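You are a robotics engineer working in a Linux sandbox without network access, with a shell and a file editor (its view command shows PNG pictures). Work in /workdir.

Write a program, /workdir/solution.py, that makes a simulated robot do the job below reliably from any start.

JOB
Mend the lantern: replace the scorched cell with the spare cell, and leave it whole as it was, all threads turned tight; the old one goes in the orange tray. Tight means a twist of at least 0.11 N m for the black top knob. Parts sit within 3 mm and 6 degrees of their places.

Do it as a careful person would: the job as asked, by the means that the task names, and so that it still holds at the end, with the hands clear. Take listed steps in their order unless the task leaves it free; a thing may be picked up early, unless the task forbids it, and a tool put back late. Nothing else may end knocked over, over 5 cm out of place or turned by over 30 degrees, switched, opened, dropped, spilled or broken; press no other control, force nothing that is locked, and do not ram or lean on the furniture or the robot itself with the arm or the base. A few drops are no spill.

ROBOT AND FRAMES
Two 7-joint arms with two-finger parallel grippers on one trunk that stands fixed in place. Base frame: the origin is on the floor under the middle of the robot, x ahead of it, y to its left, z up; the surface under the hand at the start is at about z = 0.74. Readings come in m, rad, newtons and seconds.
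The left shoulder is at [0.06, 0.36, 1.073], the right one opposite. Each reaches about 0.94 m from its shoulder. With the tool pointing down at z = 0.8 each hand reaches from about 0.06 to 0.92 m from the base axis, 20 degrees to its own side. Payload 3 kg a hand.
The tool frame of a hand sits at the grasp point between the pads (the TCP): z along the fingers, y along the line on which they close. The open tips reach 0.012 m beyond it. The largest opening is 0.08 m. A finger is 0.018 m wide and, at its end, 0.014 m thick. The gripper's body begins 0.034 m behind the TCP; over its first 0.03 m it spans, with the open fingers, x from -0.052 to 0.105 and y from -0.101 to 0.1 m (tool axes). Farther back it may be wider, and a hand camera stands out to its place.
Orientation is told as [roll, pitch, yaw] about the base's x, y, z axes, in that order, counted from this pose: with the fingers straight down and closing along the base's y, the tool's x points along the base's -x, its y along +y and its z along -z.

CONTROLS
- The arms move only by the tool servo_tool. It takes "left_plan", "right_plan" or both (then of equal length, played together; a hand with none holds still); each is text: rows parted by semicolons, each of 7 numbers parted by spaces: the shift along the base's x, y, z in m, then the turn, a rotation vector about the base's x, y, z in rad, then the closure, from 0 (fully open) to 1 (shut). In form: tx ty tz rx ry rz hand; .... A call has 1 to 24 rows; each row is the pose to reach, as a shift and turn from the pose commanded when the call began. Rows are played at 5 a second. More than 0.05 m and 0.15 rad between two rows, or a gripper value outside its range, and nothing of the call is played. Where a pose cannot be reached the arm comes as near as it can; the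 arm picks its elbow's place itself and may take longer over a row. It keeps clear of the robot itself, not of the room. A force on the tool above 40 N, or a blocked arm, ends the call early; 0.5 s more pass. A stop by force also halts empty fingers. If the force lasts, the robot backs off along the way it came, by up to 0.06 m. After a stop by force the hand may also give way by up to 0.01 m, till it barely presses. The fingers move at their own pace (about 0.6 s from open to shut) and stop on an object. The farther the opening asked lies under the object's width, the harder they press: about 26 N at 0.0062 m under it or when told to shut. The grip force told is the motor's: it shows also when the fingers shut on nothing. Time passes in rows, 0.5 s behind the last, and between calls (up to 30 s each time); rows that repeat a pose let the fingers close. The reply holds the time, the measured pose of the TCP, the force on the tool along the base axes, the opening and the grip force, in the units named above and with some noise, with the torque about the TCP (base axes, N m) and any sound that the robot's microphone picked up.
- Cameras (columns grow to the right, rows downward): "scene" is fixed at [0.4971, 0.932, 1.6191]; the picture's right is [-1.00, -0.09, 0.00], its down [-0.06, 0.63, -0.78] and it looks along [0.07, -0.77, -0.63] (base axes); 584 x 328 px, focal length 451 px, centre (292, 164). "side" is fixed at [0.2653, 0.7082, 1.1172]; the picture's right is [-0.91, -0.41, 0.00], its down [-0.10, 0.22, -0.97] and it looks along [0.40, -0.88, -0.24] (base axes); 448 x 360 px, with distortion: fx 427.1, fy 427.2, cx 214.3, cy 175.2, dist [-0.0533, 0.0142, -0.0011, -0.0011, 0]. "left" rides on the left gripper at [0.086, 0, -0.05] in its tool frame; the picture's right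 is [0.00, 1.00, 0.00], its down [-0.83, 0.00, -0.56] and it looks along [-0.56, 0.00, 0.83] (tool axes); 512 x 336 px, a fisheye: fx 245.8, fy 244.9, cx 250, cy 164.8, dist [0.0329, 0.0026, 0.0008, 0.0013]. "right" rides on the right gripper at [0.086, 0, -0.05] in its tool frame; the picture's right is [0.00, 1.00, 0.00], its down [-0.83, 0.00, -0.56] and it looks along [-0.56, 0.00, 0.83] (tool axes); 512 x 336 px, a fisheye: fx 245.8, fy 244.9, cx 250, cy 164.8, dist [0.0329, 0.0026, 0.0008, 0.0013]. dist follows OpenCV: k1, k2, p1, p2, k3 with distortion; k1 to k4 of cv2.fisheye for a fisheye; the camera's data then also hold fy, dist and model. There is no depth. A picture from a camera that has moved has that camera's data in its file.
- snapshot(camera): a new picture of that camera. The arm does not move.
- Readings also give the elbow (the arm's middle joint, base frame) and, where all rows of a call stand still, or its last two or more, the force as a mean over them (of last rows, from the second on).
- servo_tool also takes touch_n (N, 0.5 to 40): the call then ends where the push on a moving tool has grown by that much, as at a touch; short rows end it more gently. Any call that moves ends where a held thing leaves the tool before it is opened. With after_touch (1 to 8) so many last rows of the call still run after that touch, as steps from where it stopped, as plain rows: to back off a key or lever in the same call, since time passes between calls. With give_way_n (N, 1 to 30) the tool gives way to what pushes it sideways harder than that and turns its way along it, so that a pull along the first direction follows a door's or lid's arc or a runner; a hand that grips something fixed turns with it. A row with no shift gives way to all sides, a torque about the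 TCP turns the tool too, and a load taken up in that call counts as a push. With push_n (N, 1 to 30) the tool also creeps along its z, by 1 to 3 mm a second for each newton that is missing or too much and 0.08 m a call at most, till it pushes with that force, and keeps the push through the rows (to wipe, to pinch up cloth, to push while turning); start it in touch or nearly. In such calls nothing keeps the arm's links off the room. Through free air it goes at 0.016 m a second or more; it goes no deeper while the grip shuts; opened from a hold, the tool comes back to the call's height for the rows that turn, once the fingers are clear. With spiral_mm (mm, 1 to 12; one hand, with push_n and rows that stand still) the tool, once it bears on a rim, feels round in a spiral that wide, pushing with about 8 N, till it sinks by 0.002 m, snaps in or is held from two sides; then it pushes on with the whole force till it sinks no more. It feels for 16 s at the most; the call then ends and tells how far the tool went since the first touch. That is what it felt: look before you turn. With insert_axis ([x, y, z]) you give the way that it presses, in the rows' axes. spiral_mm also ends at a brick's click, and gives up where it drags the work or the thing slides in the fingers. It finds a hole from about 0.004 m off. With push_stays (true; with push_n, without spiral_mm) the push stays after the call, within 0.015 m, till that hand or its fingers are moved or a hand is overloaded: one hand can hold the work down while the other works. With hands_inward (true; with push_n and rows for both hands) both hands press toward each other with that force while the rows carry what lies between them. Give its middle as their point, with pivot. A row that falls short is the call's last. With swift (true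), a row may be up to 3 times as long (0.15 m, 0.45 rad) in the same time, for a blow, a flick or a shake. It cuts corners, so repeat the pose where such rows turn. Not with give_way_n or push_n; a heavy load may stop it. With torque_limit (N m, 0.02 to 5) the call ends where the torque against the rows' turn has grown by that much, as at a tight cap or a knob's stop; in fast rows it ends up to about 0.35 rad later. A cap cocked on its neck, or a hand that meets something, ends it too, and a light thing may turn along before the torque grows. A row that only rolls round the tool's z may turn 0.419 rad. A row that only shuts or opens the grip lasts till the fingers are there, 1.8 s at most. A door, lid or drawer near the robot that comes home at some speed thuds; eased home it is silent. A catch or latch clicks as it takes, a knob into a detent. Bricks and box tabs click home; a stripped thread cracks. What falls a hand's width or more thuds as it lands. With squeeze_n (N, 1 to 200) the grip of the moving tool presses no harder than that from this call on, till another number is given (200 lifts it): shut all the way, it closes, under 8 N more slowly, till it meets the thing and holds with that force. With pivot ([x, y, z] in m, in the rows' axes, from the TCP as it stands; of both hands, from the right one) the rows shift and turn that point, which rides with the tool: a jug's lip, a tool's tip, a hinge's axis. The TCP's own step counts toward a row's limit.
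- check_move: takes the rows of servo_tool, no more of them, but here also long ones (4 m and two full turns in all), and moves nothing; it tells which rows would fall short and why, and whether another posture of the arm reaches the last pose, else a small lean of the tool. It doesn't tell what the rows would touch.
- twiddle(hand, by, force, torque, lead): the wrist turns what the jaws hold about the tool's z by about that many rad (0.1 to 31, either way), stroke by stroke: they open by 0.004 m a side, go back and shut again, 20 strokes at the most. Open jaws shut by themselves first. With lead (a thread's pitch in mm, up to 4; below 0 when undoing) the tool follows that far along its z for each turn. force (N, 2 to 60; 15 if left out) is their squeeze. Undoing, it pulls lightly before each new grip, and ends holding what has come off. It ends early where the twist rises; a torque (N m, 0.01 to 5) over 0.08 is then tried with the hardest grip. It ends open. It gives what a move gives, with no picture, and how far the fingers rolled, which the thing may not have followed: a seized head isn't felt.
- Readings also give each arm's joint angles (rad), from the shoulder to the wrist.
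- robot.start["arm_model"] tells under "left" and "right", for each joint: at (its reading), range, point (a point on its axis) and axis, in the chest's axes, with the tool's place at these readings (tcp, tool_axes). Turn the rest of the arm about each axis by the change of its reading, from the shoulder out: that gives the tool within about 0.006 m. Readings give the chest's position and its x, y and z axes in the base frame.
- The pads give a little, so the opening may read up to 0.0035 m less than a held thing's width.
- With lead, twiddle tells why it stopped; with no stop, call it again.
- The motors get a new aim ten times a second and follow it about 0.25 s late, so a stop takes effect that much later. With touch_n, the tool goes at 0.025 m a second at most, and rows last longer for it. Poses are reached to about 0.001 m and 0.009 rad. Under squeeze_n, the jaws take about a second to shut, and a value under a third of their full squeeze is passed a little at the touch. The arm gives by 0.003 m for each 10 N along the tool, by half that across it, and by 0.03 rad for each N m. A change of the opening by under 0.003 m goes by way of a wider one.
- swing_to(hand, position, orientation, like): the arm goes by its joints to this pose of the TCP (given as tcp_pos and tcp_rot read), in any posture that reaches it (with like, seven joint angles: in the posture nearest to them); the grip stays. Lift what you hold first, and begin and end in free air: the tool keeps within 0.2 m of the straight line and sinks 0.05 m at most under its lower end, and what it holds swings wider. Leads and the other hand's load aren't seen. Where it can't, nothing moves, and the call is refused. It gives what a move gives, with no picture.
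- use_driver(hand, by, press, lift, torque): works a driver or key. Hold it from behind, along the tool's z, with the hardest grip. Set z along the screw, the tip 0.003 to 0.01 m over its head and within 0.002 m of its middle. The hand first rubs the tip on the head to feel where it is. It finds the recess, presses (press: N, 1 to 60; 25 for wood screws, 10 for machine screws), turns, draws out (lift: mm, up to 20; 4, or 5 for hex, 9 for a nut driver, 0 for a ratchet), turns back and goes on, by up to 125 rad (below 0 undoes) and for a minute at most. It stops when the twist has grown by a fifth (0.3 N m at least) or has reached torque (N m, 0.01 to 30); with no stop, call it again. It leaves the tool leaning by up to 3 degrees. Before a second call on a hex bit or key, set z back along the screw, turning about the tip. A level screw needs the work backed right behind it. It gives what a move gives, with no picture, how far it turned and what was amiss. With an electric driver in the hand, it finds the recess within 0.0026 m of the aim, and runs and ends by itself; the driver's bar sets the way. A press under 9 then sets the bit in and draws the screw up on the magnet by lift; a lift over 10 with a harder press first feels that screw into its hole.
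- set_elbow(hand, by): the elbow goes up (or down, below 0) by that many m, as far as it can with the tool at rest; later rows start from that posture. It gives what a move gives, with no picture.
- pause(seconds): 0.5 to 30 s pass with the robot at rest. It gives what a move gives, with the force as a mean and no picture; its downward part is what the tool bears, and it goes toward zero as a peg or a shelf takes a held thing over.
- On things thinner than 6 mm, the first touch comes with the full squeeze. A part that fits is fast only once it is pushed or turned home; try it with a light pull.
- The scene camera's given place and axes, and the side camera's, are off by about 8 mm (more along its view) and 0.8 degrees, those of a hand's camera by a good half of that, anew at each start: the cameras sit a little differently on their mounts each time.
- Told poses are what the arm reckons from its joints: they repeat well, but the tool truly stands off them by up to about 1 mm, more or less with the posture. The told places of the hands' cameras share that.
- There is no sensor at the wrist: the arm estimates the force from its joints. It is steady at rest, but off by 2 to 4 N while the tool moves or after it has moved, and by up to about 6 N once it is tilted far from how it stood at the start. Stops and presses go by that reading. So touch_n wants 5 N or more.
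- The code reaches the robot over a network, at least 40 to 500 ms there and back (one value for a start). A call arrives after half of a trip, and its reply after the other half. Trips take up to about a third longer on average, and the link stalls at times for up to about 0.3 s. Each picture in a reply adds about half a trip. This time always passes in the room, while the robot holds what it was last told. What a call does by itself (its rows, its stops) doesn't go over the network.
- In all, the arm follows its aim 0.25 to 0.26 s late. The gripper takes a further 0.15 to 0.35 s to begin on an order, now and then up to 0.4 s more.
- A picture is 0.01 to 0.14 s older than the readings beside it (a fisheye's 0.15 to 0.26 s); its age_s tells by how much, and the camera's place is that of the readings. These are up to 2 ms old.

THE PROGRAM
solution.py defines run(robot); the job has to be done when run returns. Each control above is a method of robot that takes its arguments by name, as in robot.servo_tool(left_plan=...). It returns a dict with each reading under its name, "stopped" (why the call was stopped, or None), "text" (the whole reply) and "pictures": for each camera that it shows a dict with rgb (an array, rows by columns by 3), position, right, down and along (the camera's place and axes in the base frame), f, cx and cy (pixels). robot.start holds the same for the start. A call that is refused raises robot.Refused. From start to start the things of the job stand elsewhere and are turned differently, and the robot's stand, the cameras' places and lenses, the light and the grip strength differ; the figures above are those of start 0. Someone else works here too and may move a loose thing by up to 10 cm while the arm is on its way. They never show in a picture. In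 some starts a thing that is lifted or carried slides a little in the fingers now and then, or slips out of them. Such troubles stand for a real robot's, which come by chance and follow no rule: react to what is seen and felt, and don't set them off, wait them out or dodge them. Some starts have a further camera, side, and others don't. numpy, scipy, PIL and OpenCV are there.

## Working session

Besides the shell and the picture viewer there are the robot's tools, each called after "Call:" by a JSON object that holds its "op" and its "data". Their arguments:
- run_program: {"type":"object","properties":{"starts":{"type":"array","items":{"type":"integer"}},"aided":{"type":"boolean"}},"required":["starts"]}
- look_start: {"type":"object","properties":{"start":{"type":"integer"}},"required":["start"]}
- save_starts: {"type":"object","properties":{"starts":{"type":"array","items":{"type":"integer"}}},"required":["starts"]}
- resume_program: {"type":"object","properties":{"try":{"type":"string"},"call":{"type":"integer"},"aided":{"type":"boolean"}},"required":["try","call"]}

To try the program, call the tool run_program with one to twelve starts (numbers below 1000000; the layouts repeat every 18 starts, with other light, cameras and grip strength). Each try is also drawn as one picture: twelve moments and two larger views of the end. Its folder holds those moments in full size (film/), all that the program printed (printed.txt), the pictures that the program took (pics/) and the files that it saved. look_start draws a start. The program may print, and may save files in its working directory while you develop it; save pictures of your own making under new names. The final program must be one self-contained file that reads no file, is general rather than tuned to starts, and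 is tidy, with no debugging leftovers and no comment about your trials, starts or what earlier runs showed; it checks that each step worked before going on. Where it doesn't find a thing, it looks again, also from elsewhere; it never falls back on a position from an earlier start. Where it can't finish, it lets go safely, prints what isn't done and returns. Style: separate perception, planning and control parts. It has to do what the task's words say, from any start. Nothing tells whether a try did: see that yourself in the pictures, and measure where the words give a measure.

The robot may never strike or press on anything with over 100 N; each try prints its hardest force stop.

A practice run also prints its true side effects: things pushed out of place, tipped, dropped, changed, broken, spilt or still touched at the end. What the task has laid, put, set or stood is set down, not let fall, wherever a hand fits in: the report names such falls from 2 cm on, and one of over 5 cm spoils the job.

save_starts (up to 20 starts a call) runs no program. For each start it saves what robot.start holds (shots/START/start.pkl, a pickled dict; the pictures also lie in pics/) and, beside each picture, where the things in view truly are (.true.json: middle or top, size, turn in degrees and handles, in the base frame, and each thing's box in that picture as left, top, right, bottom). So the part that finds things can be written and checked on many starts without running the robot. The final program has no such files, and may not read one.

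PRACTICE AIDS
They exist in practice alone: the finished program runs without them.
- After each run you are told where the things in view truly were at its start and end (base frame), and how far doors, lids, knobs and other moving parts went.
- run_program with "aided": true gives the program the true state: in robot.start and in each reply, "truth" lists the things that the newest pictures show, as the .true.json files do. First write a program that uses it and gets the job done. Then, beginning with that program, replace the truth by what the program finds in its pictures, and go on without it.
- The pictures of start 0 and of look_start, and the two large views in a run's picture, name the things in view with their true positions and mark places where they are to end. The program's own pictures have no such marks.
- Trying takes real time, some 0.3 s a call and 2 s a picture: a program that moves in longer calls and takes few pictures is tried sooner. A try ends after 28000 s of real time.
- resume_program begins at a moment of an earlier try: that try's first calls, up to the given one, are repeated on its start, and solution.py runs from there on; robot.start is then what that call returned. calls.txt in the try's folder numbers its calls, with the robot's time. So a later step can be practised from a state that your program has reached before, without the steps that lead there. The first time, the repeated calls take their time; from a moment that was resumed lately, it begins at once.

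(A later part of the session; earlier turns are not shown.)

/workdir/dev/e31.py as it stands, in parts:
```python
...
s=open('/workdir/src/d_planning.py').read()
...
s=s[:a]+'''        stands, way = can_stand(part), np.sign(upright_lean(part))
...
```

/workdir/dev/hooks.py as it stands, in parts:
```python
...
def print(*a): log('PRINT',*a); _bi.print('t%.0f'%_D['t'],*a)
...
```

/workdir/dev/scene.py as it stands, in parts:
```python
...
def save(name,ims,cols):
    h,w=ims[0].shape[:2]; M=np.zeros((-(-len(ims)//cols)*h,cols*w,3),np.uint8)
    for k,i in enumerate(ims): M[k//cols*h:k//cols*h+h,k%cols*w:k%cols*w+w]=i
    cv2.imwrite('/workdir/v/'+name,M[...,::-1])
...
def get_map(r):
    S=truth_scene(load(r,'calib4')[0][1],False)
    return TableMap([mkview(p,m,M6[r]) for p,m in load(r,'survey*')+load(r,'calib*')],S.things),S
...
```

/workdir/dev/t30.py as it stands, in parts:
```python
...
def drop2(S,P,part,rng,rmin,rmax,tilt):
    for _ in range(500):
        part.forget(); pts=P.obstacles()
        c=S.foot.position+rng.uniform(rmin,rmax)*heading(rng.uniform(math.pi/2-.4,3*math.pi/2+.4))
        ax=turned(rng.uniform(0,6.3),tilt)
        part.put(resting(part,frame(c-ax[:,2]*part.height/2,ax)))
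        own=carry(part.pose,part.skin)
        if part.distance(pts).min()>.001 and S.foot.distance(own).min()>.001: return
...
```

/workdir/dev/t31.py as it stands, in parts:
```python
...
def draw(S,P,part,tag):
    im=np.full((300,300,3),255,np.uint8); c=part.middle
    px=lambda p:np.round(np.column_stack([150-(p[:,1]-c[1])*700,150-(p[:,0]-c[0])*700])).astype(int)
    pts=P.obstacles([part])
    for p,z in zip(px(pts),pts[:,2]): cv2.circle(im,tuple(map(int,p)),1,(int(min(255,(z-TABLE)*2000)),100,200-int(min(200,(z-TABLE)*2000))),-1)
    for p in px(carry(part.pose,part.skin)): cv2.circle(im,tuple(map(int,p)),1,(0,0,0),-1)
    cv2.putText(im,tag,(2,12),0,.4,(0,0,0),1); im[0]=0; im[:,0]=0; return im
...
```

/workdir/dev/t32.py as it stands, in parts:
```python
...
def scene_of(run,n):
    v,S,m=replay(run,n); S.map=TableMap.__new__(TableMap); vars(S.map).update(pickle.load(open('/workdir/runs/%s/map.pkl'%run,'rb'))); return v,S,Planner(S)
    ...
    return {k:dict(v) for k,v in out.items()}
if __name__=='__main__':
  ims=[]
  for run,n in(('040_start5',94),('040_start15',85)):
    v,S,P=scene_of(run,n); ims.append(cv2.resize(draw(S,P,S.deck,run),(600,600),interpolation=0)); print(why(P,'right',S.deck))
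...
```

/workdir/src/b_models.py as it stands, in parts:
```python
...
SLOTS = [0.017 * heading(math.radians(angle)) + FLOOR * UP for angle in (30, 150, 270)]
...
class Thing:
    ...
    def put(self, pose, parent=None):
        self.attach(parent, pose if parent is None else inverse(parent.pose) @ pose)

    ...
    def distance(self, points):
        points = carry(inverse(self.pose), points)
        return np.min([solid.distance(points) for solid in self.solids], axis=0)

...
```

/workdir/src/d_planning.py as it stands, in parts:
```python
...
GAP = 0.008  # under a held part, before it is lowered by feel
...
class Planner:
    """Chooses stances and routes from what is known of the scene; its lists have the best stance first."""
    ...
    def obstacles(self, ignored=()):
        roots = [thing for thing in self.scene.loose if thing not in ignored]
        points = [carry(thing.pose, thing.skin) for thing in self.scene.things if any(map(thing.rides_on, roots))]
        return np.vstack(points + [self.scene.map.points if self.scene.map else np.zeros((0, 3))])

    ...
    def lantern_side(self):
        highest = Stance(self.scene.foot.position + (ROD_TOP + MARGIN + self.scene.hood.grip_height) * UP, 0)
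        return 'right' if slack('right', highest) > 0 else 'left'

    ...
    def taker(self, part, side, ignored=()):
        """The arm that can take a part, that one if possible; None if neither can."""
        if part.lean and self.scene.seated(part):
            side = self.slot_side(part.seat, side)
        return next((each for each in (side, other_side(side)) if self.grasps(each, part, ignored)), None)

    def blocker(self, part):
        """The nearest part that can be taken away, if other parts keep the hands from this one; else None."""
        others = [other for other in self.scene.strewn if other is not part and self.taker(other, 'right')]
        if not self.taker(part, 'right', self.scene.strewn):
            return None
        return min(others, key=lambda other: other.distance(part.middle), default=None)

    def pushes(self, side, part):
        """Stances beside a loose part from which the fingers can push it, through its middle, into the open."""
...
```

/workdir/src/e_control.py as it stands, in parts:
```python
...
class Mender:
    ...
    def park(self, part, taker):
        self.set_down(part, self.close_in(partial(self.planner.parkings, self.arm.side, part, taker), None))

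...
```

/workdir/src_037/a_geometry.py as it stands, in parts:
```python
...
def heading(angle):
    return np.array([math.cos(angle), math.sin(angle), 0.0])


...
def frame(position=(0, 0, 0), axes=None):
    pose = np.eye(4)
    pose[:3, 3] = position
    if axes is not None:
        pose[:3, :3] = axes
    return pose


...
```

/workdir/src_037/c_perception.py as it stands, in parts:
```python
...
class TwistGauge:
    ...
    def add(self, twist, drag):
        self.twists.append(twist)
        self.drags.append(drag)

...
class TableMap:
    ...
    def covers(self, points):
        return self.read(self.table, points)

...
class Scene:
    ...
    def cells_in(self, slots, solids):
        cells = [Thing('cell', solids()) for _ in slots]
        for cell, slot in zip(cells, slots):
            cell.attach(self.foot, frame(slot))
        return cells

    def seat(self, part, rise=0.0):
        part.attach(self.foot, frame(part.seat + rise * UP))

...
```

View /workdir/v/notaker.png

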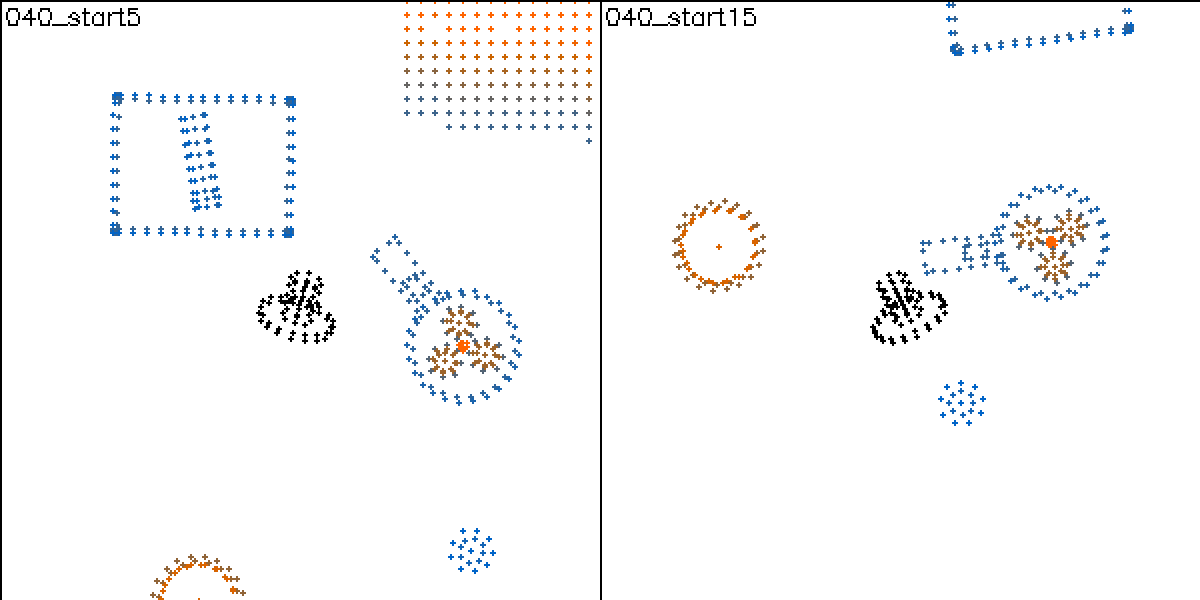

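```bash
cd /workdir/dev; cat > t33.py <<'EOF'
from t32 import *
def retreat(P,part):
    S=P.scene; foot,side=S.foot,P.lantern_side()
    home,points=foot.pose,P.obstacles([foot]); least=min(GAP,foot.distance(points).min()-.001); out=[]
    for way in np.radians(np.arange(0,360,20)):
        for length in np.arange(.015,.1,.015):
            foot.put(frame(length*heading(way))@home)
            if foot.distance(points).min()<least or P.lantern_side()!=side or not S.map.covers(foot.position): break
            if P.taker(part,side,S.strewn): out.append(length); break
    foot.put(home); return min(out,default=None)
if __name__=='__main__':
  for run,n in(('040_start5',94),('040_start15',85)):
    v,S,P=scene_of(run,n); print(retreat(P,S.deck))
  ims=[]; rng=np.random.default_rng(int(sys.argv[1])); done=set(); C=collections.Counter()
  for r in RUNS:
    L=int(r.split('start')[1])%18
    if L in done or r not in M6: continue
    done.add(L); mp,S=get_map(r); S.map=mp; P=Planner(S); side=P.lantern_side()
    for p in(S.knob,S.hood,S.deck): park(P,S,p,side)
    S.cells=S.cells_in(SLOTS[:2],good_cell_solids); S.old.seat=S.spare.seat=SLOTS[2]; S.old.put(frame(S.tray.position),S.tray)
    for part,rmin in((S.spare,.045),(S.deck,.05),(S.hood,.07),(S.knob,.045)):
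        for name,tilt in(('up',0),('down',math.pi),('lying',part.fallen_tilt),('lying',part.fallen_tilt)):
            drop2(S,P,part,rng,rmin,.14,tilt); C['all']+=1
            if not P.taker(part,'right') and not P.blocker(part):
                t0=time.time(); a=retreat(P,part); t1=time.time()-t0; b=bool(P.pushes('right',part) or P.pushes('left',part)); C['shift' if a else '-','push' if b else '-']+=1
                print(L,part.name,name,a,b,'%.1fs'%t1,flush=True)
                if not a: ims.append(draw(S,P,part,'%d %s %s %s'%(L,part.name,name,b)))
        S.seat(part)
  print(C)
  if ims: save('notaker%s.png'%sys.argv[1],ims[:20],5)
EOF
export OMP_NUM_THREADS=1;  (timeout 560 python t33.py 1 > /tmp/a1.txt 2>&1 &  timeout 560 python t33.py 2 > /tmp/a2.txt 2>&1; wait); cat /tmp/a1.txt /tmp/a2.txt
```

```text
0.015
0.015
9 spare cell lying 0.015 True 0.4s
9 knob lying None True 1.7s
1 spare cell lying 0.015 False 1.4s
1 knob up 0.015 True 2.6s
1 knob lying None False 1.1s
12 spare cell lying 0.015 True 0.5s
12 knob lying 0.03 True 1.3s
13 lamp deck lying 0.045 True 0.8s
14 spare cell lying 0.015 True 0.6s
14 lamp deck lying 0.015 True 0.6s
14 knob lying 0.03 True 0.8s
3 knob lying 0.03 True 1.0s
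4 knob up 0.015 False 2.5s
4 knob lying 0.03 True 1.4s
6 lamp deck lying 0.015 True 0.6s
6 lamp deck lying 0.015 True 0.7s
6 knob lying 0.045 True 1.1s
6 knob lying 0.03 True 1.1s
8 spare cell lying 0.03 False 0.8s
8 lamp deck lying 0.045 False 2.2s
8 knob lying 0.03 False 0.8s
17 lamp deck down 0.015 False 1.7s
17 lamp deck lying 0.015 True 0.7s
5 lamp deck lying 0.015 True 0.7s
5 knob lying 0.045 True 1.4s
Counter({'all': 288, ('shift', 'push'): 17, ('shift', '-'): 6, ('-', 'push'): 1, ('-', '-'): 1})
0.015
0.015
0 lamp deck lying 0.015 False 0.6s
0 knob lying 0.015 True 1.0s
0 knob lying 0.03 False 0.4s
9 lamp deck lying 0.015 False 0.3s
9 hood lying 0.075 False 1.8s
9 hood lying 0.015 False 0.5s
9 knob up 0.06 False 4.3s
9 knob lying 0.03 False 0.4s
1 spare cell lying 0.015 False 0.8s
1 lamp deck lying 0.015 False 0.6s
1 lamp deck lying 0.015 False 0.4s
1 hood lying 0.015 False 1.9s
1 knob lying None False 1.0s
10 knob down 0.015 False 0.8s
11 lamp deck lying 0.015 False 0.8s
12 lamp deck lying 0.015 False 0.2s
12 knob lying 0.03 True 0.9s
13 lamp deck lying 0.015 True 0.3s
13 hood lying 0.015 False 0.9s
13 knob lying 0.015 True 1.0s
13 knob lying 0.03 True 1.3s
14 spare cell lying 0.015 True 0.6s
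2 knob lying 0.015 True 0.7s
3 lamp deck lying 0.03 True 1.3s
3 knob lying 0.015 True 1.0s
4 knob lying 0.03 True 1.1s
6 knob lying 0.03 True 1.4s
8 spare cell lying None False 2.3s
8 spare cell lying 0.03 True 0.7s
8 lamp deck lying 0.03 False 0.8s
8 hood lying 0.015 False 0.4s
8 knob down 0.075 False 9.3s
8 knob lying None False 1.1s
15 spare cell lying 0.015 False 0.3s
16 lamp deck lying 0.015 False 0.9s
16 knob lying 0.015 True 0.8s
17 lamp deck lying 0.03 False 0.3s
17 lamp deck lying 0.03 False 0.7s
17 knob lying 0.015 True 1.1s
5 knob lying 0.03 True 1.0s
5 knob lying 0.03 True 0.9s
Counter({'all': 288, ('shift', '-'): 22, ('shift', 'push'): 16, ('-', '-'): 3})
```

```bash
cd /workdir; sed -n 150,332p src/c_perception.py; grep -h -o "knob\[[^]]*\] tilt[0-9]*/[0-9]*" runs/0[234]*/log.txt | sed 's/.*tilt//' | sort | uniq -c | sort -rn | head -20;  grep -h -o "deck\[[^]]*\] tilt[0-9]*/[0-9]*" runs/0[234]*/log.txt | sed 's/.*tilt//' | sort | uniq -c | sort -rn | head
```

```text
            self.owners = owners[visible][found]

    def outline(self, things, thing):
        eye = self.view.pose[:3, 3]
        spacing = np.linalg.norm(thing.position + 0.03 * thing.axis - eye) / 120
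        points, tangents, owners = [], [], []
        for member in (other for other in things if other.rides_on(thing)):
            pose = member.pose
            for solid in member.solids:
                for curve, direction in solid.outline(carry(inverse(pose), eye), spacing):
                    points.append(carry(pose, curve))
                    tangents.append(direction @ pose[:3, :3].T)
                    owners += [solid] * len(curve)
        return np.vstack(points), np.vstack(tangents), np.array(owners)

    def search(self, pixels, normals, inner, outer, window):
        """How far along each normal the inner colour gives way to the outer one, and whether it does."""
        steps = np.arange(-window - 4, window + 4.1, 0.5)
        places = pixels[:, None] + steps[:, None] * normals[:, None]
        signal = np.zeros(places.shape[:2])
        for colour in set(inner) | set(outer) - {OTHER}:
            signal += sample(self.view.colours[colour], places) * ((inner == colour) * 1.0 - (outer == colour))[:, None]
        signal[outer == OTHER] *= 2
        drop = ndimage.correlate1d(signal, np.r_[[0.2] * 5, 0, [-0.2] * 5], axis=1)[:, 8:-8]
        best = np.argmax(drop - 0.25 * np.abs(steps[8:-8]) / window, axis=1)
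        rows = np.arange(len(best))
        profile = sample(self.view.rgb, places) ** 2.2 / 100 ** 1.2
        contrast = profile[rows, best + 3] - profile[rows, best + 13]
        slope = np.maximum(-np.gradient(np.einsum('nsc,nc->ns', profile, unit(contrast)), axis=1), 0) ** 2
        shift = steps[best + 8]
        for _ in range(3):
            weight = slope * np.exp(-((steps - shift[:, None]) / 1.6) ** 2) + 1e-9
            shift = (weight * steps).sum(axis=1) / weight.sum(axis=1)
        return shift, (drop[rows, best] > 0.6) & (np.linalg.norm(contrast, axis=1) > 3)

    def errors(self, pose):
        """Pixels from each edge that was found to the models' edge, with the thing at that pose."""
        return ((self.view.project(carry(pose, self.points)) - self.pixels) * self.normals).sum(axis=1)


def fit(views, things, thing, spread, axes=None, windows=(10, 5, 3, 2)):
    """Moves a thing until its edges lie on those in the views, and returns the edges of each view.

    The spread tells how far it may be off: three shifts and three turns, along the given axes.
    """
    anchor = frame(thing.position, axes)
    rest, twist = inverse(anchor) @ thing.pose, np.zeros(6)

    def errors(guess):
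        return np.concatenate([edges.errors(anchor @ nudge(guess) @ rest) for edges in matches])

    for window in windows:
        matches = [Edges(view, things, thing, window) for view in views]
        if sum(len(edges.points) for edges in matches) < 8:
            break
        twist = solve(errors, spread, 0.3 + window / 12, twist)
        thing.put(anchor @ nudge(twist) @ rest, thing.parent)
    return matches


def turn_to_handle(view, things, foot):
    """Turns the lantern to where the view shows its handle, or to where the handle may be hidden."""
    turns = np.linspace(-math.pi, math.pi, 181)
    poses = [foot.pose @ frame(axes=turned(turn)) for turn in turns]
    pixels = view.project(np.array([carry(pose, Foot.HANDLE) for pose in poses]))
    solids, colours = view.cast(things, pixels.reshape(-1, 2))
    handle = [solid for solid in foot.solids if isinstance(solid, Box)]
    shown = (colours == OTHER) | ((colours != HIDDEN) & [solid in handle for solid in solids])
    evidence = (sample(view.colours[GREEN], pixels) - 0.5) * shown.reshape(pixels.shape[:2])
    foot.put(poses[np.argmax(evidence.mean(axis=1) - 0.05 * np.sqrt(np.abs(turns)))])


def fit_resting(view, things, thing, spread=None):
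    if isinstance(thing, Foot):
        turn_to_handle(view, things, thing)
    return fit([view], things, thing, spread or table_spread(thing))[0]


def calibrate(views, things, thing):
    """The true mount of a camera, from its views of one thing on the table; the thing is placed too."""
    position, spread, matches = thing.position, table_spread(thing), []
    for view in views:
        view.remount(np.zeros(6))
        thing.put(frame(position, turned(thing.yaw)))
        slide(view, things, thing, 24)
        matches.append(fit_resting(view, things, thing, (0.01, 0.01, 0.01, 0.02, 0.02, 0.1)))
    start = frame(position, turned(thing.yaw))

    def place(guess):
        for each in views:
            each.remount(guess[:6])
        thing.put(frame(guess[6:9]) @ start @ nudge(np.r_[0, 0, 0, guess[9:]]))

    def errors(guess):
        place(guess)
        return np.concatenate([edges.errors(thing.pose) for edges in matches])

    unknowns = np.zeros(12)
    for _ in range(3):
        unknowns = solve(errors, (0.005,) * 3 + (0.006,) * 3 + spread, 0.6, unknowns)
        place(unknowns)
        matches = [Edges(view, things, thing, 3) for view in views]
    return unknowns[:6]


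def template(view, things, thing):
    """Pixels on a thing and in a band round it, with the colours that they should have."""
    members = [other for other in things if other.rides_on(thing)]
    corners = view.project(np.vstack([carry(member.pose, member.skin) for member in members]))
    low, high = np.maximum(corners.min(axis=0), -40), np.minimum(corners.max(axis=0), view.size + 40)
    step = max(1.0, math.sqrt(np.prod(np.maximum(high - low, 1)) / 900))
    grid = np.stack(np.meshgrid(*(np.arange(a - 4 * step, max(a, b) + 4 * step, step) for a, b in zip(low, high))), -1)
    solids, colours = view.cast(things, grid.reshape(-1, 2))
    own = {solid for member in members for solid in member.solids}
    inside = np.array([solid in own for solid in solids]).reshape(grid.shape[:2])
    colours = colours.reshape(inside.shape)
    band = ndimage.binary_dilation(inside, iterations=3) & (colours == OTHER)
    inside &= colours != HIDDEN
    return grid[inside], colours[inside], grid[band]


def agreement(view, inside, colours, band, shifts):
    """For each shift of a template, the share of right colours on it less that of those colours round it."""
    def mean(image, pixels):
        return sample(image, shifts[:, None] + pixels).mean(axis=1) if len(pixels) else 0

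    present = np.unique(colours)
    shares = np.array([(colours == colour).mean() for colour in present]) ** 0.5
    score = sum(share * mean(view.colours[colour], inside[colours == colour]) for colour, share in zip(present, shares))
    telling = present[present != WHITE]  # blurred borders look white
    return score / shares.sum() - 0.5 * mean(view.colours[telling].sum(axis=0), band)


def shift_to_match(views, things, thing, shifts):
    """Moves a thing by the shift at which its colours match the views best, and returns how well they do."""
    middle, scores = thing.middle, -1e-3 * np.linalg.norm(shifts, axis=1)
    for view in views:
        inside, colours, band = template(view, things, thing)
        if len(inside) >= 12:
            scores += agreement(view, inside, colours, band, view.project(middle + shifts) - view.project(middle))
    thing.put(frame(shifts[np.argmax(scores)]) @ thing.pose, thing.parent)
    return scores.max() / len(views)


def slide(view, things, thing, reach):
    """Slides a thing over the table to where its colours match best, by up to so many pixels."""
    middle = thing.middle
    places = view.ground(view.project(middle) + lattice(reach, 17, 2), middle[2])
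    return shift_to_match([view], things, thing, places - middle)


def likeness(view, things, thing):
    """From 0 to 1: how well colours and edges of the view bear the thing out, where it is thought to be."""
    inside, colours, band = template(view, things, thing)
    edges = Edges(view, things, thing, 2)
    if len(inside) < 12 or edges.expected < 15:
        return 0.0
    sharp = np.count_nonzero(np.abs(edges.errors(thing.pose)) < 1.3) / edges.expected
    return math.sqrt(max(0.0, agreement(view, inside, colours, band, np.zeros((1, 2)))[0]) * sharp)


def table_spread(thing):
    """How a thing can move on the table; a round one that stands has no heading."""
    has_heading = not (isinstance(thing, Part) and (thing.upright or thing.upside_down))
    return 0.01, 0.01, 0.0004, 0, 0, 0.1 * has_heading


def resting(thing, pose):
    """The pose, raised or lowered till the thing lies on the table."""
    lowest = 0 if pose[2, 2] > 0.99 else (thing.skin @ pose[2, :3]).min()
    return frame(UP * (TABLE - lowest - pose[2, 3])) @ pose


def come_to_rest(part):
    """The pose on the table that a part takes when it is let go."""
    stands = part.axis[2] > math.cos(part.righting_tilt)
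    axes = turned(part.yaw) if stands else turned(bearing(part.axis), part.fallen_tilt)
    return resting(part, frame(part.position if stands else part.middle - axes[:, 2] * part.height / 2, axes))


def follow(view, things, thing):
    """Measures a thing near its last place and at its last height; if it is not there, nothing changes."""
    before = thing.pose
    236 180/180
    166 90/90
     86 0/60
     24 0/54
     17 0/180
      3 90/58
      3 51/54
      3 50/58
      3 50/54
      3 0/90
      2 90/60
     31 118/116
     29 42/42
     26 118/117
      4 31/30
      3 29/29
```

```bash
cd /workdir; grep -c -E "knob\[[^]]*\] tilt0/(180|90|54|60)" runs/0[234]*/log.txt | grep -v ":0"; grep -E "knob\[[^]]*\] tilt(0/180|0/90|90/58|50/58|51/54)" runs/0[234]*/log.txt | cut -c1-170 | head -40
```

```text
runs/022_start0/log.txt:12
runs/022_start7/log.txt:8
runs/040_start10/log.txt:24
runs/040_start14/log.txt:86
runs/022_start0/log.txt:t600 c425  search knob -> None knob[-2.2 -6.9 -0.2] tilt0/180 old[2.5 3.7 -4.2] tilt90/90 foot[-0.6 -0.8] y-1/-140 cpu3.2
runs/022_start0/log.txt:t606 c428    check knob -> True knob[2.6 -1.2 -0.2] tilt0/180 old[2.5 3.7 -4.2] tilt90/90 tray[4. 3.] foot[-0.9 -0.1] y-1/-140 cpu0.3
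runs/022_start0/log.txt:t618 c433    check knob -> True knob[8.1 -2.5 -0.1] tilt0/180 old[2.5 3.7 -4.2] tilt90/90 tray[4. 3.] foot[-0.9 -0.1] y-1/-140 cpu0.2
runs/022_start0/log.txt:t665 c470  search knob -> None knob[2.7 3.5 -5.1] tilt0/90 old[2.5 3.7 -4.2] tilt90/90 foot[-0.7 -0.7] y-1/-140 cpu1.3
runs/022_start0/log.txt:t670 c473    check knob -> True knob[1.5 2.3 -5.1] tilt0/90 old[2.5 3.7 -4.2] tilt90/90 foot[-0.7 -0.7] y-1/-140 cpu0.1
runs/022_start0/log.txt:t683 c478    check knob -> True knob[2.1 3.3 -5. ] tilt0/90 old[2.5 3.7 -4.2] tilt90/90 tray[4. 3.] foot[-0.7 -0.7] y-1/-140 cpu0.2
runs/022_start0/log.txt:t732 c517  search knob -> None knob[-3.4 -4.3 -0.2] tilt0/180 old[2.5 3.7 -4.2] tilt90/90 foot[-0.8 -0.7] y-1/-140 cpu1.2
runs/022_start0/log.txt:t735 c520    search knob -> None knob[-3.5 -3.3 -0.2] tilt0/180 old[2.5 3.7 -4.2] tilt90/90 foot[-0.8 -0.8] y-0/-140 cpu0.3
runs/022_start0/log.txt:t736 c523    search knob -> None knob[-3.8 -3.6 -0.2] tilt0/180 old[2.5 3.7 -4.2] tilt90/90 foot[-1. -0.9] y-1/-140 cpu0.3
runs/022_start0/log.txt:t738 c526    search knob -> None knob[-3.8 -3.5 -0.2] tilt0/180 old[2.5 3.7 -4.2] tilt90/90 foot[-1. -0.9] y-0/-140 cpu0.3
runs/022_start0/log.txt:t740 c529    search knob -> None knob[-3.8 -3.3 -0.2] tilt0/180 old[2.5 3.7 -4.2] tilt90/90 foot[-0.9 -0.8] y-0/-140 cpu0.3
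runs/022_start0/log.txt:t742 c532    search knob -> None knob[-3.6 -3.4 -0.2] tilt0/180 old[2.5 3.7 -4.2] tilt90/90 foot[-0.8 -0.8] y-0/-140 cpu0.3
runs/022_start7/log.txt:t1061 c584  search knob -> None knob[-2.1 -2.4 -0.2] tilt0/180 old[-3.2 3.3 -4.5] tilt90/90 tray[-1. 2.] foot[-0.5 -0.1] y1/-101 cpu1.1
runs/022_start7/log.txt:t1065 c587    search knob -> None knob[-3.7 -1.5 -0.2] tilt0/180 old[-3.2 3.3 -4.5] tilt90/90 tray[-1. 2.] foot[-0.6 0. ] y1/-101 cpu0.3
runs/022_start7/log.txt:t1068 c590    search knob -> None knob[-3.6 -1.7 -0.2] tilt0/180 old[-3.2 3.3 -4.5] tilt90/90 tray[-1. 2.] foot[-0.3 0. ] y1/-101 cpu0.3
runs/022_start7/log.txt:t1070 c593    search knob -> None knob[-3.8 -1.8 -0.2] tilt0/180 old[-3.2 3.3 -4.5] tilt90/90 tray[-1. 2.] foot[-0.5 0. ] y1/-101 cpu0.3
runs/022_start7/log.txt:t1073 c596    search knob -> None knob[-3.5 -1.6 -0.2] tilt0/180 old[-3.2 3.3 -4.5] tilt90/90 tray[-1. 2.] foot[-0.6 0. ] y1/-101 cpu0.3
runs/022_start7/log.txt:t1075 c599    search knob -> None knob[-3.7 -1.7 -0.2] tilt0/180 old[-3.2 3.3 -4.5] tilt90/90 tray[-1. 2.] foot[-0.4 -0.2] y1/-101 cpu0.3
runs/022_start7/log.txt:t1078 c602    search knob -> None knob[-3.7 -1.5 -0.2] tilt0/180 old[-3.2 3.3 -4.5] tilt90/90 tray[-1. 2.] foot[-0.7 0.1] y1/-101 cpu0.3
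runs/022_start7/log.txt:t1081 c605    search knob -> None knob[-3.5 -1.6 -0.2] tilt0/180 old[-3.2 3.3 -4.5] tilt90/90 tray[-1. 2.] foot[-0.4 -0.1] y1/-101 cpu0.3
runs/040_start10/log.txt:t1114 c629    search knob -> None knob[0.9 -1.1 -0.3] tilt50/58 old[1.1 1.4 -4.5] tilt90/90 tray[3. -0.] foot[-0. -0.9] y-3/-103 cpu0.6
runs/040_start10/log.txt:t1120 c633    check knob -> True knob[-0.4 0.4 -0.3] tilt50/58 tray[3. -0.] foot[0.3 -0.5] y-0/-103 cpu0.3
runs/040_start10/log.txt:t1136 c639    check knob -> True knob[-0.5 0.4 -0.2] tilt50/58 old[1.1 1.4 -4.5] tilt90/90 tray[3. -0.] foot[0.3 -0.5] y-0/-103 cpu0.2
runs/040_start12/log.txt:t1033 c666    check knob -> True knob[2.6 -1.1 2.1] tilt90/58 tray[3. -0.] foot[1.2 -0.1] y0/-60 cpu0.2
runs/040_start12/log.txt:t1040 c671    check knob -> True knob[1.7 -0.4 2. ] tilt90/58 old[0.2 0.9 -4.5] tilt90/90 tray[1. -1.] foot[0.1 0.2] y-0/-60 cpu0.5
runs/040_start12/log.txt:t1056 c677    check knob -> True knob[1.7 -0.3 2. ] tilt90/58 old[0.2 0.9 -4.5] tilt90/90 tray[1. -1.] foot[-0.2 -0.1] y0/-60 cpu0.4
runs/040_start7/log.txt:t1315 c731  search knob -> None knob[-0.2 0.5 -1.8] tilt51/54 old[-1.8 0.8 -4.4] tilt90/90 tray[-0. -1.] foot[-1. -0.] y-0/-105 cpu7.7
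runs/040_start7/log.txt:t1337 c739    check knob -> True knob[-1.1 0.3 -0.2] tilt51/54 old[0.1 2. -4.5] tilt90/90 tray[2. 1.] foot[-1.7 -0.1] y-0/-105 cpu0.5
runs/040_start7/log.txt:t1354 c745    check knob -> True knob[-1.  0.3 -0.2] tilt51/54 old[-2.  2.6 -5.3] tilt90/90 tray[-0. 1.] foot[-1.7 -0.3] y-0/-105 cpu0.5
```

```bash
cd /workdir; awk '/DROP knob/{n++} n>=2' runs/040_start10/log.txt | grep -v "creep\|look p" | cut -c1-170 | head -150 | grep -v "^.*lower " | tail -n +1 | head -110
```

```text
t685 c398    DROP knob S(0.6052 -0.1878 0.8179 y119 l-50)
t692 c402 PRINT Trouble: the knob has slipped out of the fingers.
t693 c403 put_in spare cell
t693 c403  insert spare cell
t693 c403   clear_way spare cell
t693 c403    pick hood
t703 c408     approach [42: S(0.5392 -0.3804 0.8349 y-2 l0)] 0.9050 -> S(0.5392 -0.3804 0.8349 y-2 l0) S(0.5395 -0.3801 0.9161 y-2 l-0) cpu0.0
t703 c409     check hood -> True hood[-0.1 -0.5 -0.3] old[1.1 5.5 -4.6] tilt90/90 spare[1.2 0.3 -0. ] tilt90/90 foot[1. -0.4] y-0/-103 cpu0.3
t710 c413     check hood -> True hood[0.2 -0.1 -0.3] old[1.1 5.5 -4.6] tilt90/90 spare[1.6 1. -0.1] tilt90/90 foot[1.7 0.3] y-0/-103 cpu0.3
t723 c420     grip hood -> None w0.0517 cpu0.0
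t725 c422       fit_held True [ 0.1 -0.2 -1. ] lean0.1
t725 c422     check None -> True hood*[-0.3 0.5 -0.5] old[1.1 5.5 -4.6] tilt90/90 spare[1.4 0.8 -0. ] tilt90/90 foot[1.3 -0.1] y-0/-103 cpu0.2
t725 c422    park hood right
t735 c427     approach [299: S(0.6999 -0.0600 0.8337 y25 l0)] 0.7800 -> S(0.6999 -0.0600 0.8337 y25 l0) S(0.6999 -0.0593 0.8735 y25 l0) cpu0.1
t735 c428       fit_held True [-0.1  0.4  0.7] lean0.3
t735 c428     check None -> True hood*[-0. 0. 0.] spare[1.4 0.8 -0. ] tilt90/90 tray[3. 4.] foot[1.3 -0.1] y-0/-103 cpu0.1
t742 c430       ! stopped in row 17 (right hand): the force on the tool changed by as mu [] [0.701, -0.0609, 0.8345] [1.6, 0.4, 0.8]
t746 c433     check hood -> True hood[-0.2 0.7 -0.4] old[-1.  0.6 -4.4] tilt90/90 spare[1.4 0.8 -0. ] tilt90/90 tray[1. -1.] foot[1.3 -0.1] y-0/-103 cpu0.3
t746 c433   pick spare cell
t756 c438    approach [2: S(0.5770 -0.2577 0.7567 y-91 l-50)] 0.9050 -> S(0.5770 -0.2577 0.7567 y-91 l-50) S(0.5771 -0.2575 0.9199 y-91 l-50) cpu0.0
t756 c439    check spare cell -> True hood[-0. -1.3 -0.4] old[-1.  0.6 -4.4] tilt90/90 spare[-0.4 -0.3 -0.1] tilt90/90 tray[1. -1.] foot[-0.2 -1.1] y0/-103 cpu0.2
t772 c445    check spare cell -> True hood[-0. -1.3 -0.4] old[-0.9 3.1 -4.4] tilt90/90 spare[-0.1 0. -0.2] tilt90/90 tray[1. 2.] foot[0.2 -0.8] y0/-103 cpu0.4
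t786 c454    grip spare cell -> None w0.0176 cpu0.0
t788 c456      fit_held True [-0.   0.4  0.2] lean39.4
t788 c456    check None -> True hood[-0. -1.3 -0.4] old[-0.9 3.1 -4.4] tilt90/90 spare*[0.3 -0.3 0. ] tilt89/90 tray[1. 2.] foot[0.5 -0.9] y0/-103 cpu0.3
t788 c456   park spare cell right
t796 c460    approach [319: S(0.5733 -0.0767 0.7910 y-29 l39)] 0.7800 -> S(0.5733 -0.0767 0.7910 y-29 l39) S(0.5728 -0.0769 0.8336 y-29 l17) cpu0.1
t796 c461      fit_held True [ 0.6  0.  -0.3] lean39.2
t796 c461    check None -> True hood[-0.  0.5 0.1] old[3.6 2.1 -4.5] tilt90/90 spare*[0.2 0.8 0.8] tilt22/23 tray[6. 0.] foot[0.5 -0.9] y0/-103 cpu0.3
t807 c465      ! stopped in row 16 (right hand): the force on the tool changed by as mu [] [0.574, -0.0772, 0.7917] [-1.8, 0.6, -0.8]
t810 c468    check spare cell -> True hood[-0.3 0.9 -0.1] old[3.7 2.9 -4.4] tilt90/90 spare[-0.1 0.  0.3] tray[6. 1.] foot[-1.4 1.1] y-1/-103 cpu0.5
t810 c468   pick spare cell
t818 c472    approach [21: S(0.5773 -0.0784 0.7908 y-32 l35)] 0.9050 -> S(0.5773 -0.0784 0.7908 y-32 l35) S(0.5781 -0.0784 0.9190 y-31 l17) cpu0.0
t818 c473    check spare cell -> True hood[-0.4 0.6 -0.2] old[0.7 1.2 -4.6] tilt90/90 spare[-0.5 0.  0.5] tray[3. -0.] foot[-0.9 0. ] y-0/-103 cpu0.4
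t831 c479    check spare cell -> True hood[-0.4 0.7 -0. ] old[3.7 2.7 -4.4] tilt90/90 spare[-0.1 -0.1 0.4] tray[6. 1.] foot[-1.5 1. ] y-1/-103 cpu0.4
t841 c483    grip spare cell -> None w0.0176 cpu0.0
t843 c485      fit_held True [-0.6 -0.5  0.1] lean34.4
t843 c485    check None -> True hood[-0.3 0.7 -0.2] old[4.  2.7 -4.4] tilt90/90 spare*[-0.1 0.8 -0.3] tray[6. 1.] foot[-1.6 1.4] y-1/-103 cpu0.4
t850 c489   approach [1: S(0.6070 -0.2106 0.8404 y-14 l34)] 0.7800 -> S(0.6070 -0.2106 0.8404 y-14 l34) S(0.6074 -0.2101 0.8401 y-14 l17) cpu0.0
t850 c490     fit_held True [ 0.4  0.6 -0.2] lean34.6
t850 c490   check lantern -> True hood[0.4 1.3 0.2] old[4.  2.7 -4.4] tilt90/90 spare*[-1.  0.5 0.9] tilt17/18 tray[6. 1.] foot[0.2 0.4] y-0/-103 cpu0.4
t854 c493     fit_held True [-1.1 -0.5  0.7] lean34.6
t854 c493   check lantern -> True hood[0.4 1. 0.2] old[4.  2.7 -4.4] tilt90/90 spare*[-0.4 0.7 0.2] tray[6. 1.] foot[0.2 0.2] y-0/-103 cpu0.6
t859 c497     fit_held True [ 0.7  0.2 -0.7] lean34.1
t859 c497   check lantern -> True hood[-0.  1.4 0.4] old[4.  2.7 -4.4] tilt90/90 spare*[-0.5 0.2 0.2] tray[6. 1.] foot[-0.1 0.6] y-0/-103 cpu0.6
t868 c502     ! stopped in row 14 (right hand): the force on the tool changed by as mu [] [0.6467, -0.2222, 0.8049] [-1.3, 0.7, -0.8]
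t872 c505  check spare cell -> True hood[0.2 1.4 0.4] old[4.  2.7 -4.4] tilt90/90 tray[6. 1.] foot[-0.  0.5] y-0/-103 cpu0.6
t872 c505 put_in lamp deck
t872 c505  search lamp deck
t896 c520  search lamp deck -> None hood[0.6 0.4 -0.3] deck[-0.6 0.2 0.1] old[0.7 0.5 -4.5] tilt90/90 tray[3. -1.] foot[-0.3 -0.2] y-0/-103 cpu5.2
t896 c520  insert lamp deck
t896 c520   pick lamp deck
t906 c523    approach [41: S(0.5314 -0.3218 0.7640 y5 l0)] 0.9050 -> S(0.5314 -0.3218 0.7640 y5 l0) S(0.5314 -0.3217 0.9159 y4 l0) cpu0.0
t906 c524    check lamp deck -> True hood[0.6 0.4 -0.3] deck[-0.2 -0.1 0.2] old[0.7 0.5 -4.5] tilt90/90 foot[0.9 -0.3] y-0/-103 cpu0.3
t921 c530    check lamp deck -> True hood[0.6 0.4 -0.3] deck[-0.1 -0.  0.3] old[0.7 0.5 -4.5] tilt90/90 tray[3. -1.] foot[0.9 -0.3] y-0/-103 cpu0.2
t930 c534    grip lamp deck -> None w0.0212 cpu0.0
t932 c536      fit_held True [-0.1  0.1 -0.1] lean0.4
t932 c536    check None -> True hood[0.6 0.4 -0.3] deck*[-0.2 0.6 0.6] old[0.7 0.5 -4.5] tilt90/90 tray[3. -1.] foot[0.9 -0.3] y-0/-103 cpu0.1
t944 c542   approach [2: S(0.6680 -0.2275 0.9030 y171 l0)] 0.7800 -> S(0.6680 -0.2275 0.9030 y171 l0) S(0.6679 -0.2267 0.9127 y171 l0) cpu0.1
t944 c543     fit_held True [-0.9  0.3  0.1] lean0.4
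t944 c543   check lantern -> True hood[0.9 -0.1 -0.4] deck*[-0. -0. -0.3] old[0.7 0.5 -4.5] tilt90/90 tray[3. -1.] foot[0.4 -0.2] y0/-103 cpu0.5
t949 c546     fit_held True [-0.3 -0.2 -0.1] lean0.4
t949 c546   check lantern -> True hood[0.7 0.2 -0.3] deck*[-0.1 0.2 0.3] old[0.7 0.5 -4.5] tilt90/90 tray[3. -1.] foot[0.2 -0.1] y-0/-103 cpu0.6
t951 c548     fit_held True [ 0.1 -0.3 -0.1] lean0.3
t951 c548   check lantern -> True hood[0.7 0.2 -0.4] deck*[-0.7 0.1 0.1] old[0.7 0.5 -4.5] tilt90/90 tray[3. -1.] foot[0.2 -0. ] y-0/-103 cpu0.5
t959 c550     ! stopped in row 23 (right hand): the force on the tool changed by as mu [] [0.668, -0.228, 0.843] [1.2, -1.0, 1.2]
t962 c553  check lamp deck -> True hood[0.5 0.5 -0.3] old[0.7 0.5 -4.5] tilt90/90 tray[3. -1.] foot[-0. -0.2] y-0/-103 cpu0.6
t962 c553 put_in hood
t962 c553  insert hood
t962 c553   pick hood
t973 c558    approach [37: S(0.7005 -0.0605 0.8348 y25 l0)] 0.9050 -> S(0.7005 -0.0605 0.8348 y25 l0) S(0.7005 -0.0602 0.9155 y25 l-0) cpu0.1
t973 c559    check hood -> True hood[-0.3 0.7 -0.3] old[-0.3 0.6 -4.5] tilt90/90 tray[2. -1.] foot[-0.9 0.2] y-0/-103 cpu0.5
t982 c563    check hood -> True hood[-0.2 0.7 -0.3] old[-0.9 0.6 -4.3] tilt90/90 tray[1. -1.] foot[-0.9 0.2] y-0/-103 cpu0.3
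t992 c567    grip hood -> None w0.0517 cpu0.0
t993 c569      fit_held True [ 0.1  0.3 -0.1] lean-0.0
t993 c569    check None -> True hood*[-0.3 -0.2 -0.5] tray[1. -1.] foot[-0.9 0.2] y-0/-103 cpu0.2
t999 c572   approach [2: S(0.6665 -0.2274 0.9738 y12 l-0)] 0.7800 -> S(0.6665 -0.2274 0.9738 y12 l-0) S(0.6663 -0.2272 0.9841 y12 l-0) cpu0.0
t999 c573     fit_held True [-0.1 -0.1 -0.1] lean-0.1
t999 c573   check lantern -> True hood*[-1. -0.2 0.3] old[-0.9 0.6 -4.3] tilt90/90 tray[1. -1.] foot[-0.  0.1] y-0/-103 cpu0.3
t1003 c576     fit_held True [ 0.   0.3 -0.1] lean-0.2
t1003 c576   check lantern -> True hood*[-0.6 0.5 -0.1] old[-0.9 0.6 -4.3] tilt90/90 tray[1. -1.] foot[-0.2 0.4] y-0/-103 cpu0.3
t1006 c578     fit_held True [ 0.3 -0.1 -0.4] lean-0.3
t1006 c578   check lantern -> True hood*[-0.3 0.2 0.2] old[-0.9 0.6 -4.3] tilt90/90 tray[1. -1.] foot[-0.  0.4] y-0/-103 cpu0.3
t1018 c581     ! stopped in row 22 (right hand): the force on the tool changed by as mu [] [0.668, -0.228, 0.8486] [0.2, -1.5, 1.6]
t1022 c584  check hood -> True old[-0.9 0.6 -4.3] tilt90/90 tray[1. -1.] foot[0.1 -0. ] y-0/-103 cpu0.4
t1022 c584 screw_on
t1022 c584  search knob
t1042 c597  search knob -> None knob[0.2 0.2 -1.3] tilt50/54 old[0.5 1.1 -4.6] tilt90/90 tray[3. -1.] foot[-0.4 -0.1] y-0/-103 cpu6.9
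t1042 c597  insert knob 0.0062
t1042 c597   FORCED PUSH
t1042 c597   push knob
t1056 c600    approach [14: S(0.6408 -0.1661 0.7571 y-50 l35)] 0.9050 -> S(0.6408 -0.1661 0.7571 y-50 l35) S(0.6411 -0.1662 0.9188 y-50 l17) cpu0.0
t1056 c601    check knob -> True knob[-0.1 1.4 -0.3] tilt50/54 old[1.1 1.4 -4.5] tilt90/90 tray[3. -0.] foot[-0.4 0.3] y-0/-103 cpu0.5
t1074 c607    check knob -> True knob[-0.7 3. -0.5] tilt50/54 old[1.1 1.4 -4.5] tilt90/90 tray[3. -0.] foot[-0.4 0.3] y-0/-103 cpu0.2
t1099 c619    search knob
t1114 c629    search knob -> None knob[0.9 -1.1 -0.3] tilt50/58 old[1.1 1.4 -4.5] tilt90/90 tray[3. -0.] foot[-0. -0.9] y-3/-103 cpu0.6
t1114 c629   pick knob
t1120 c632    approach [5: S(0.5508 -0.2382 0.7572 y23 l0)] 0.9050 -> S(0.5508 -0.2382 0.7572 y23 l0) S(0.5504 -0.2382 0.9158 y22 l-0) cpu0.0
t1120 c633    check knob -> True knob[-0.4 0.4 -0.3] tilt50/58 tray[3. -0.] foot[0.3 -0.5] y-0/-103 cpu0.3
t1136 c639    check knob -> True knob[-0.5 0.4 -0.2] tilt50/58 old[1.1 1.4 -4.5] tilt90/90 tray[3. -0.] foot[0.3 -0.5] y-0/-103 cpu0.2
t1148 c646    grip knob -> None w0.0275 cpu0.0
t1150 c648      fit_held True [-0.5  0.3  1.4] lean-50.6
t1150 c648    check None -> True knob*[0.3 0.2 -1.4] tilt50/57 tray[3. -0.] foot[0.3 -0.5] y-0/-103 cpu0.2
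t1150 c648   park knob right
t1163 c654    approach [295: S(0.6995 -0.0394 0.7585 y149 l-50)] 0.7800 -> S(0.6995 -0.0394 0.7585 y149 l-50) S(0.6996 -0.0404 0.7996 y149 l-50) cpu0.2
t1163 c655      fit_held True [-1.  -0.1 -0.9] lean-50.6
t1163 c655    check None -> True knob*[-0. -0.3 -2.2] tilt0/7 old[-1.3 1.3 -4.2] tilt90/90 tray[1. -0.] foot[0.3 -0.5] y-0/-103 cpu0.3
t1171 c657      ! stopped in row 17 (right hand): the force on the tool changed by as mu [] [0.7008, -0.0402, 0.7581] [-0.2, 1.9, -1.2]
t1175 c660    check knob -> True knob[-0.3 0.4 -0.2] old[-1.2 1.9 -4.3] tilt90/90 tray[1. 0.] foot[-1.2 0.7] y-0/-103 cpu0.6
t1175 c660   pick knob
```

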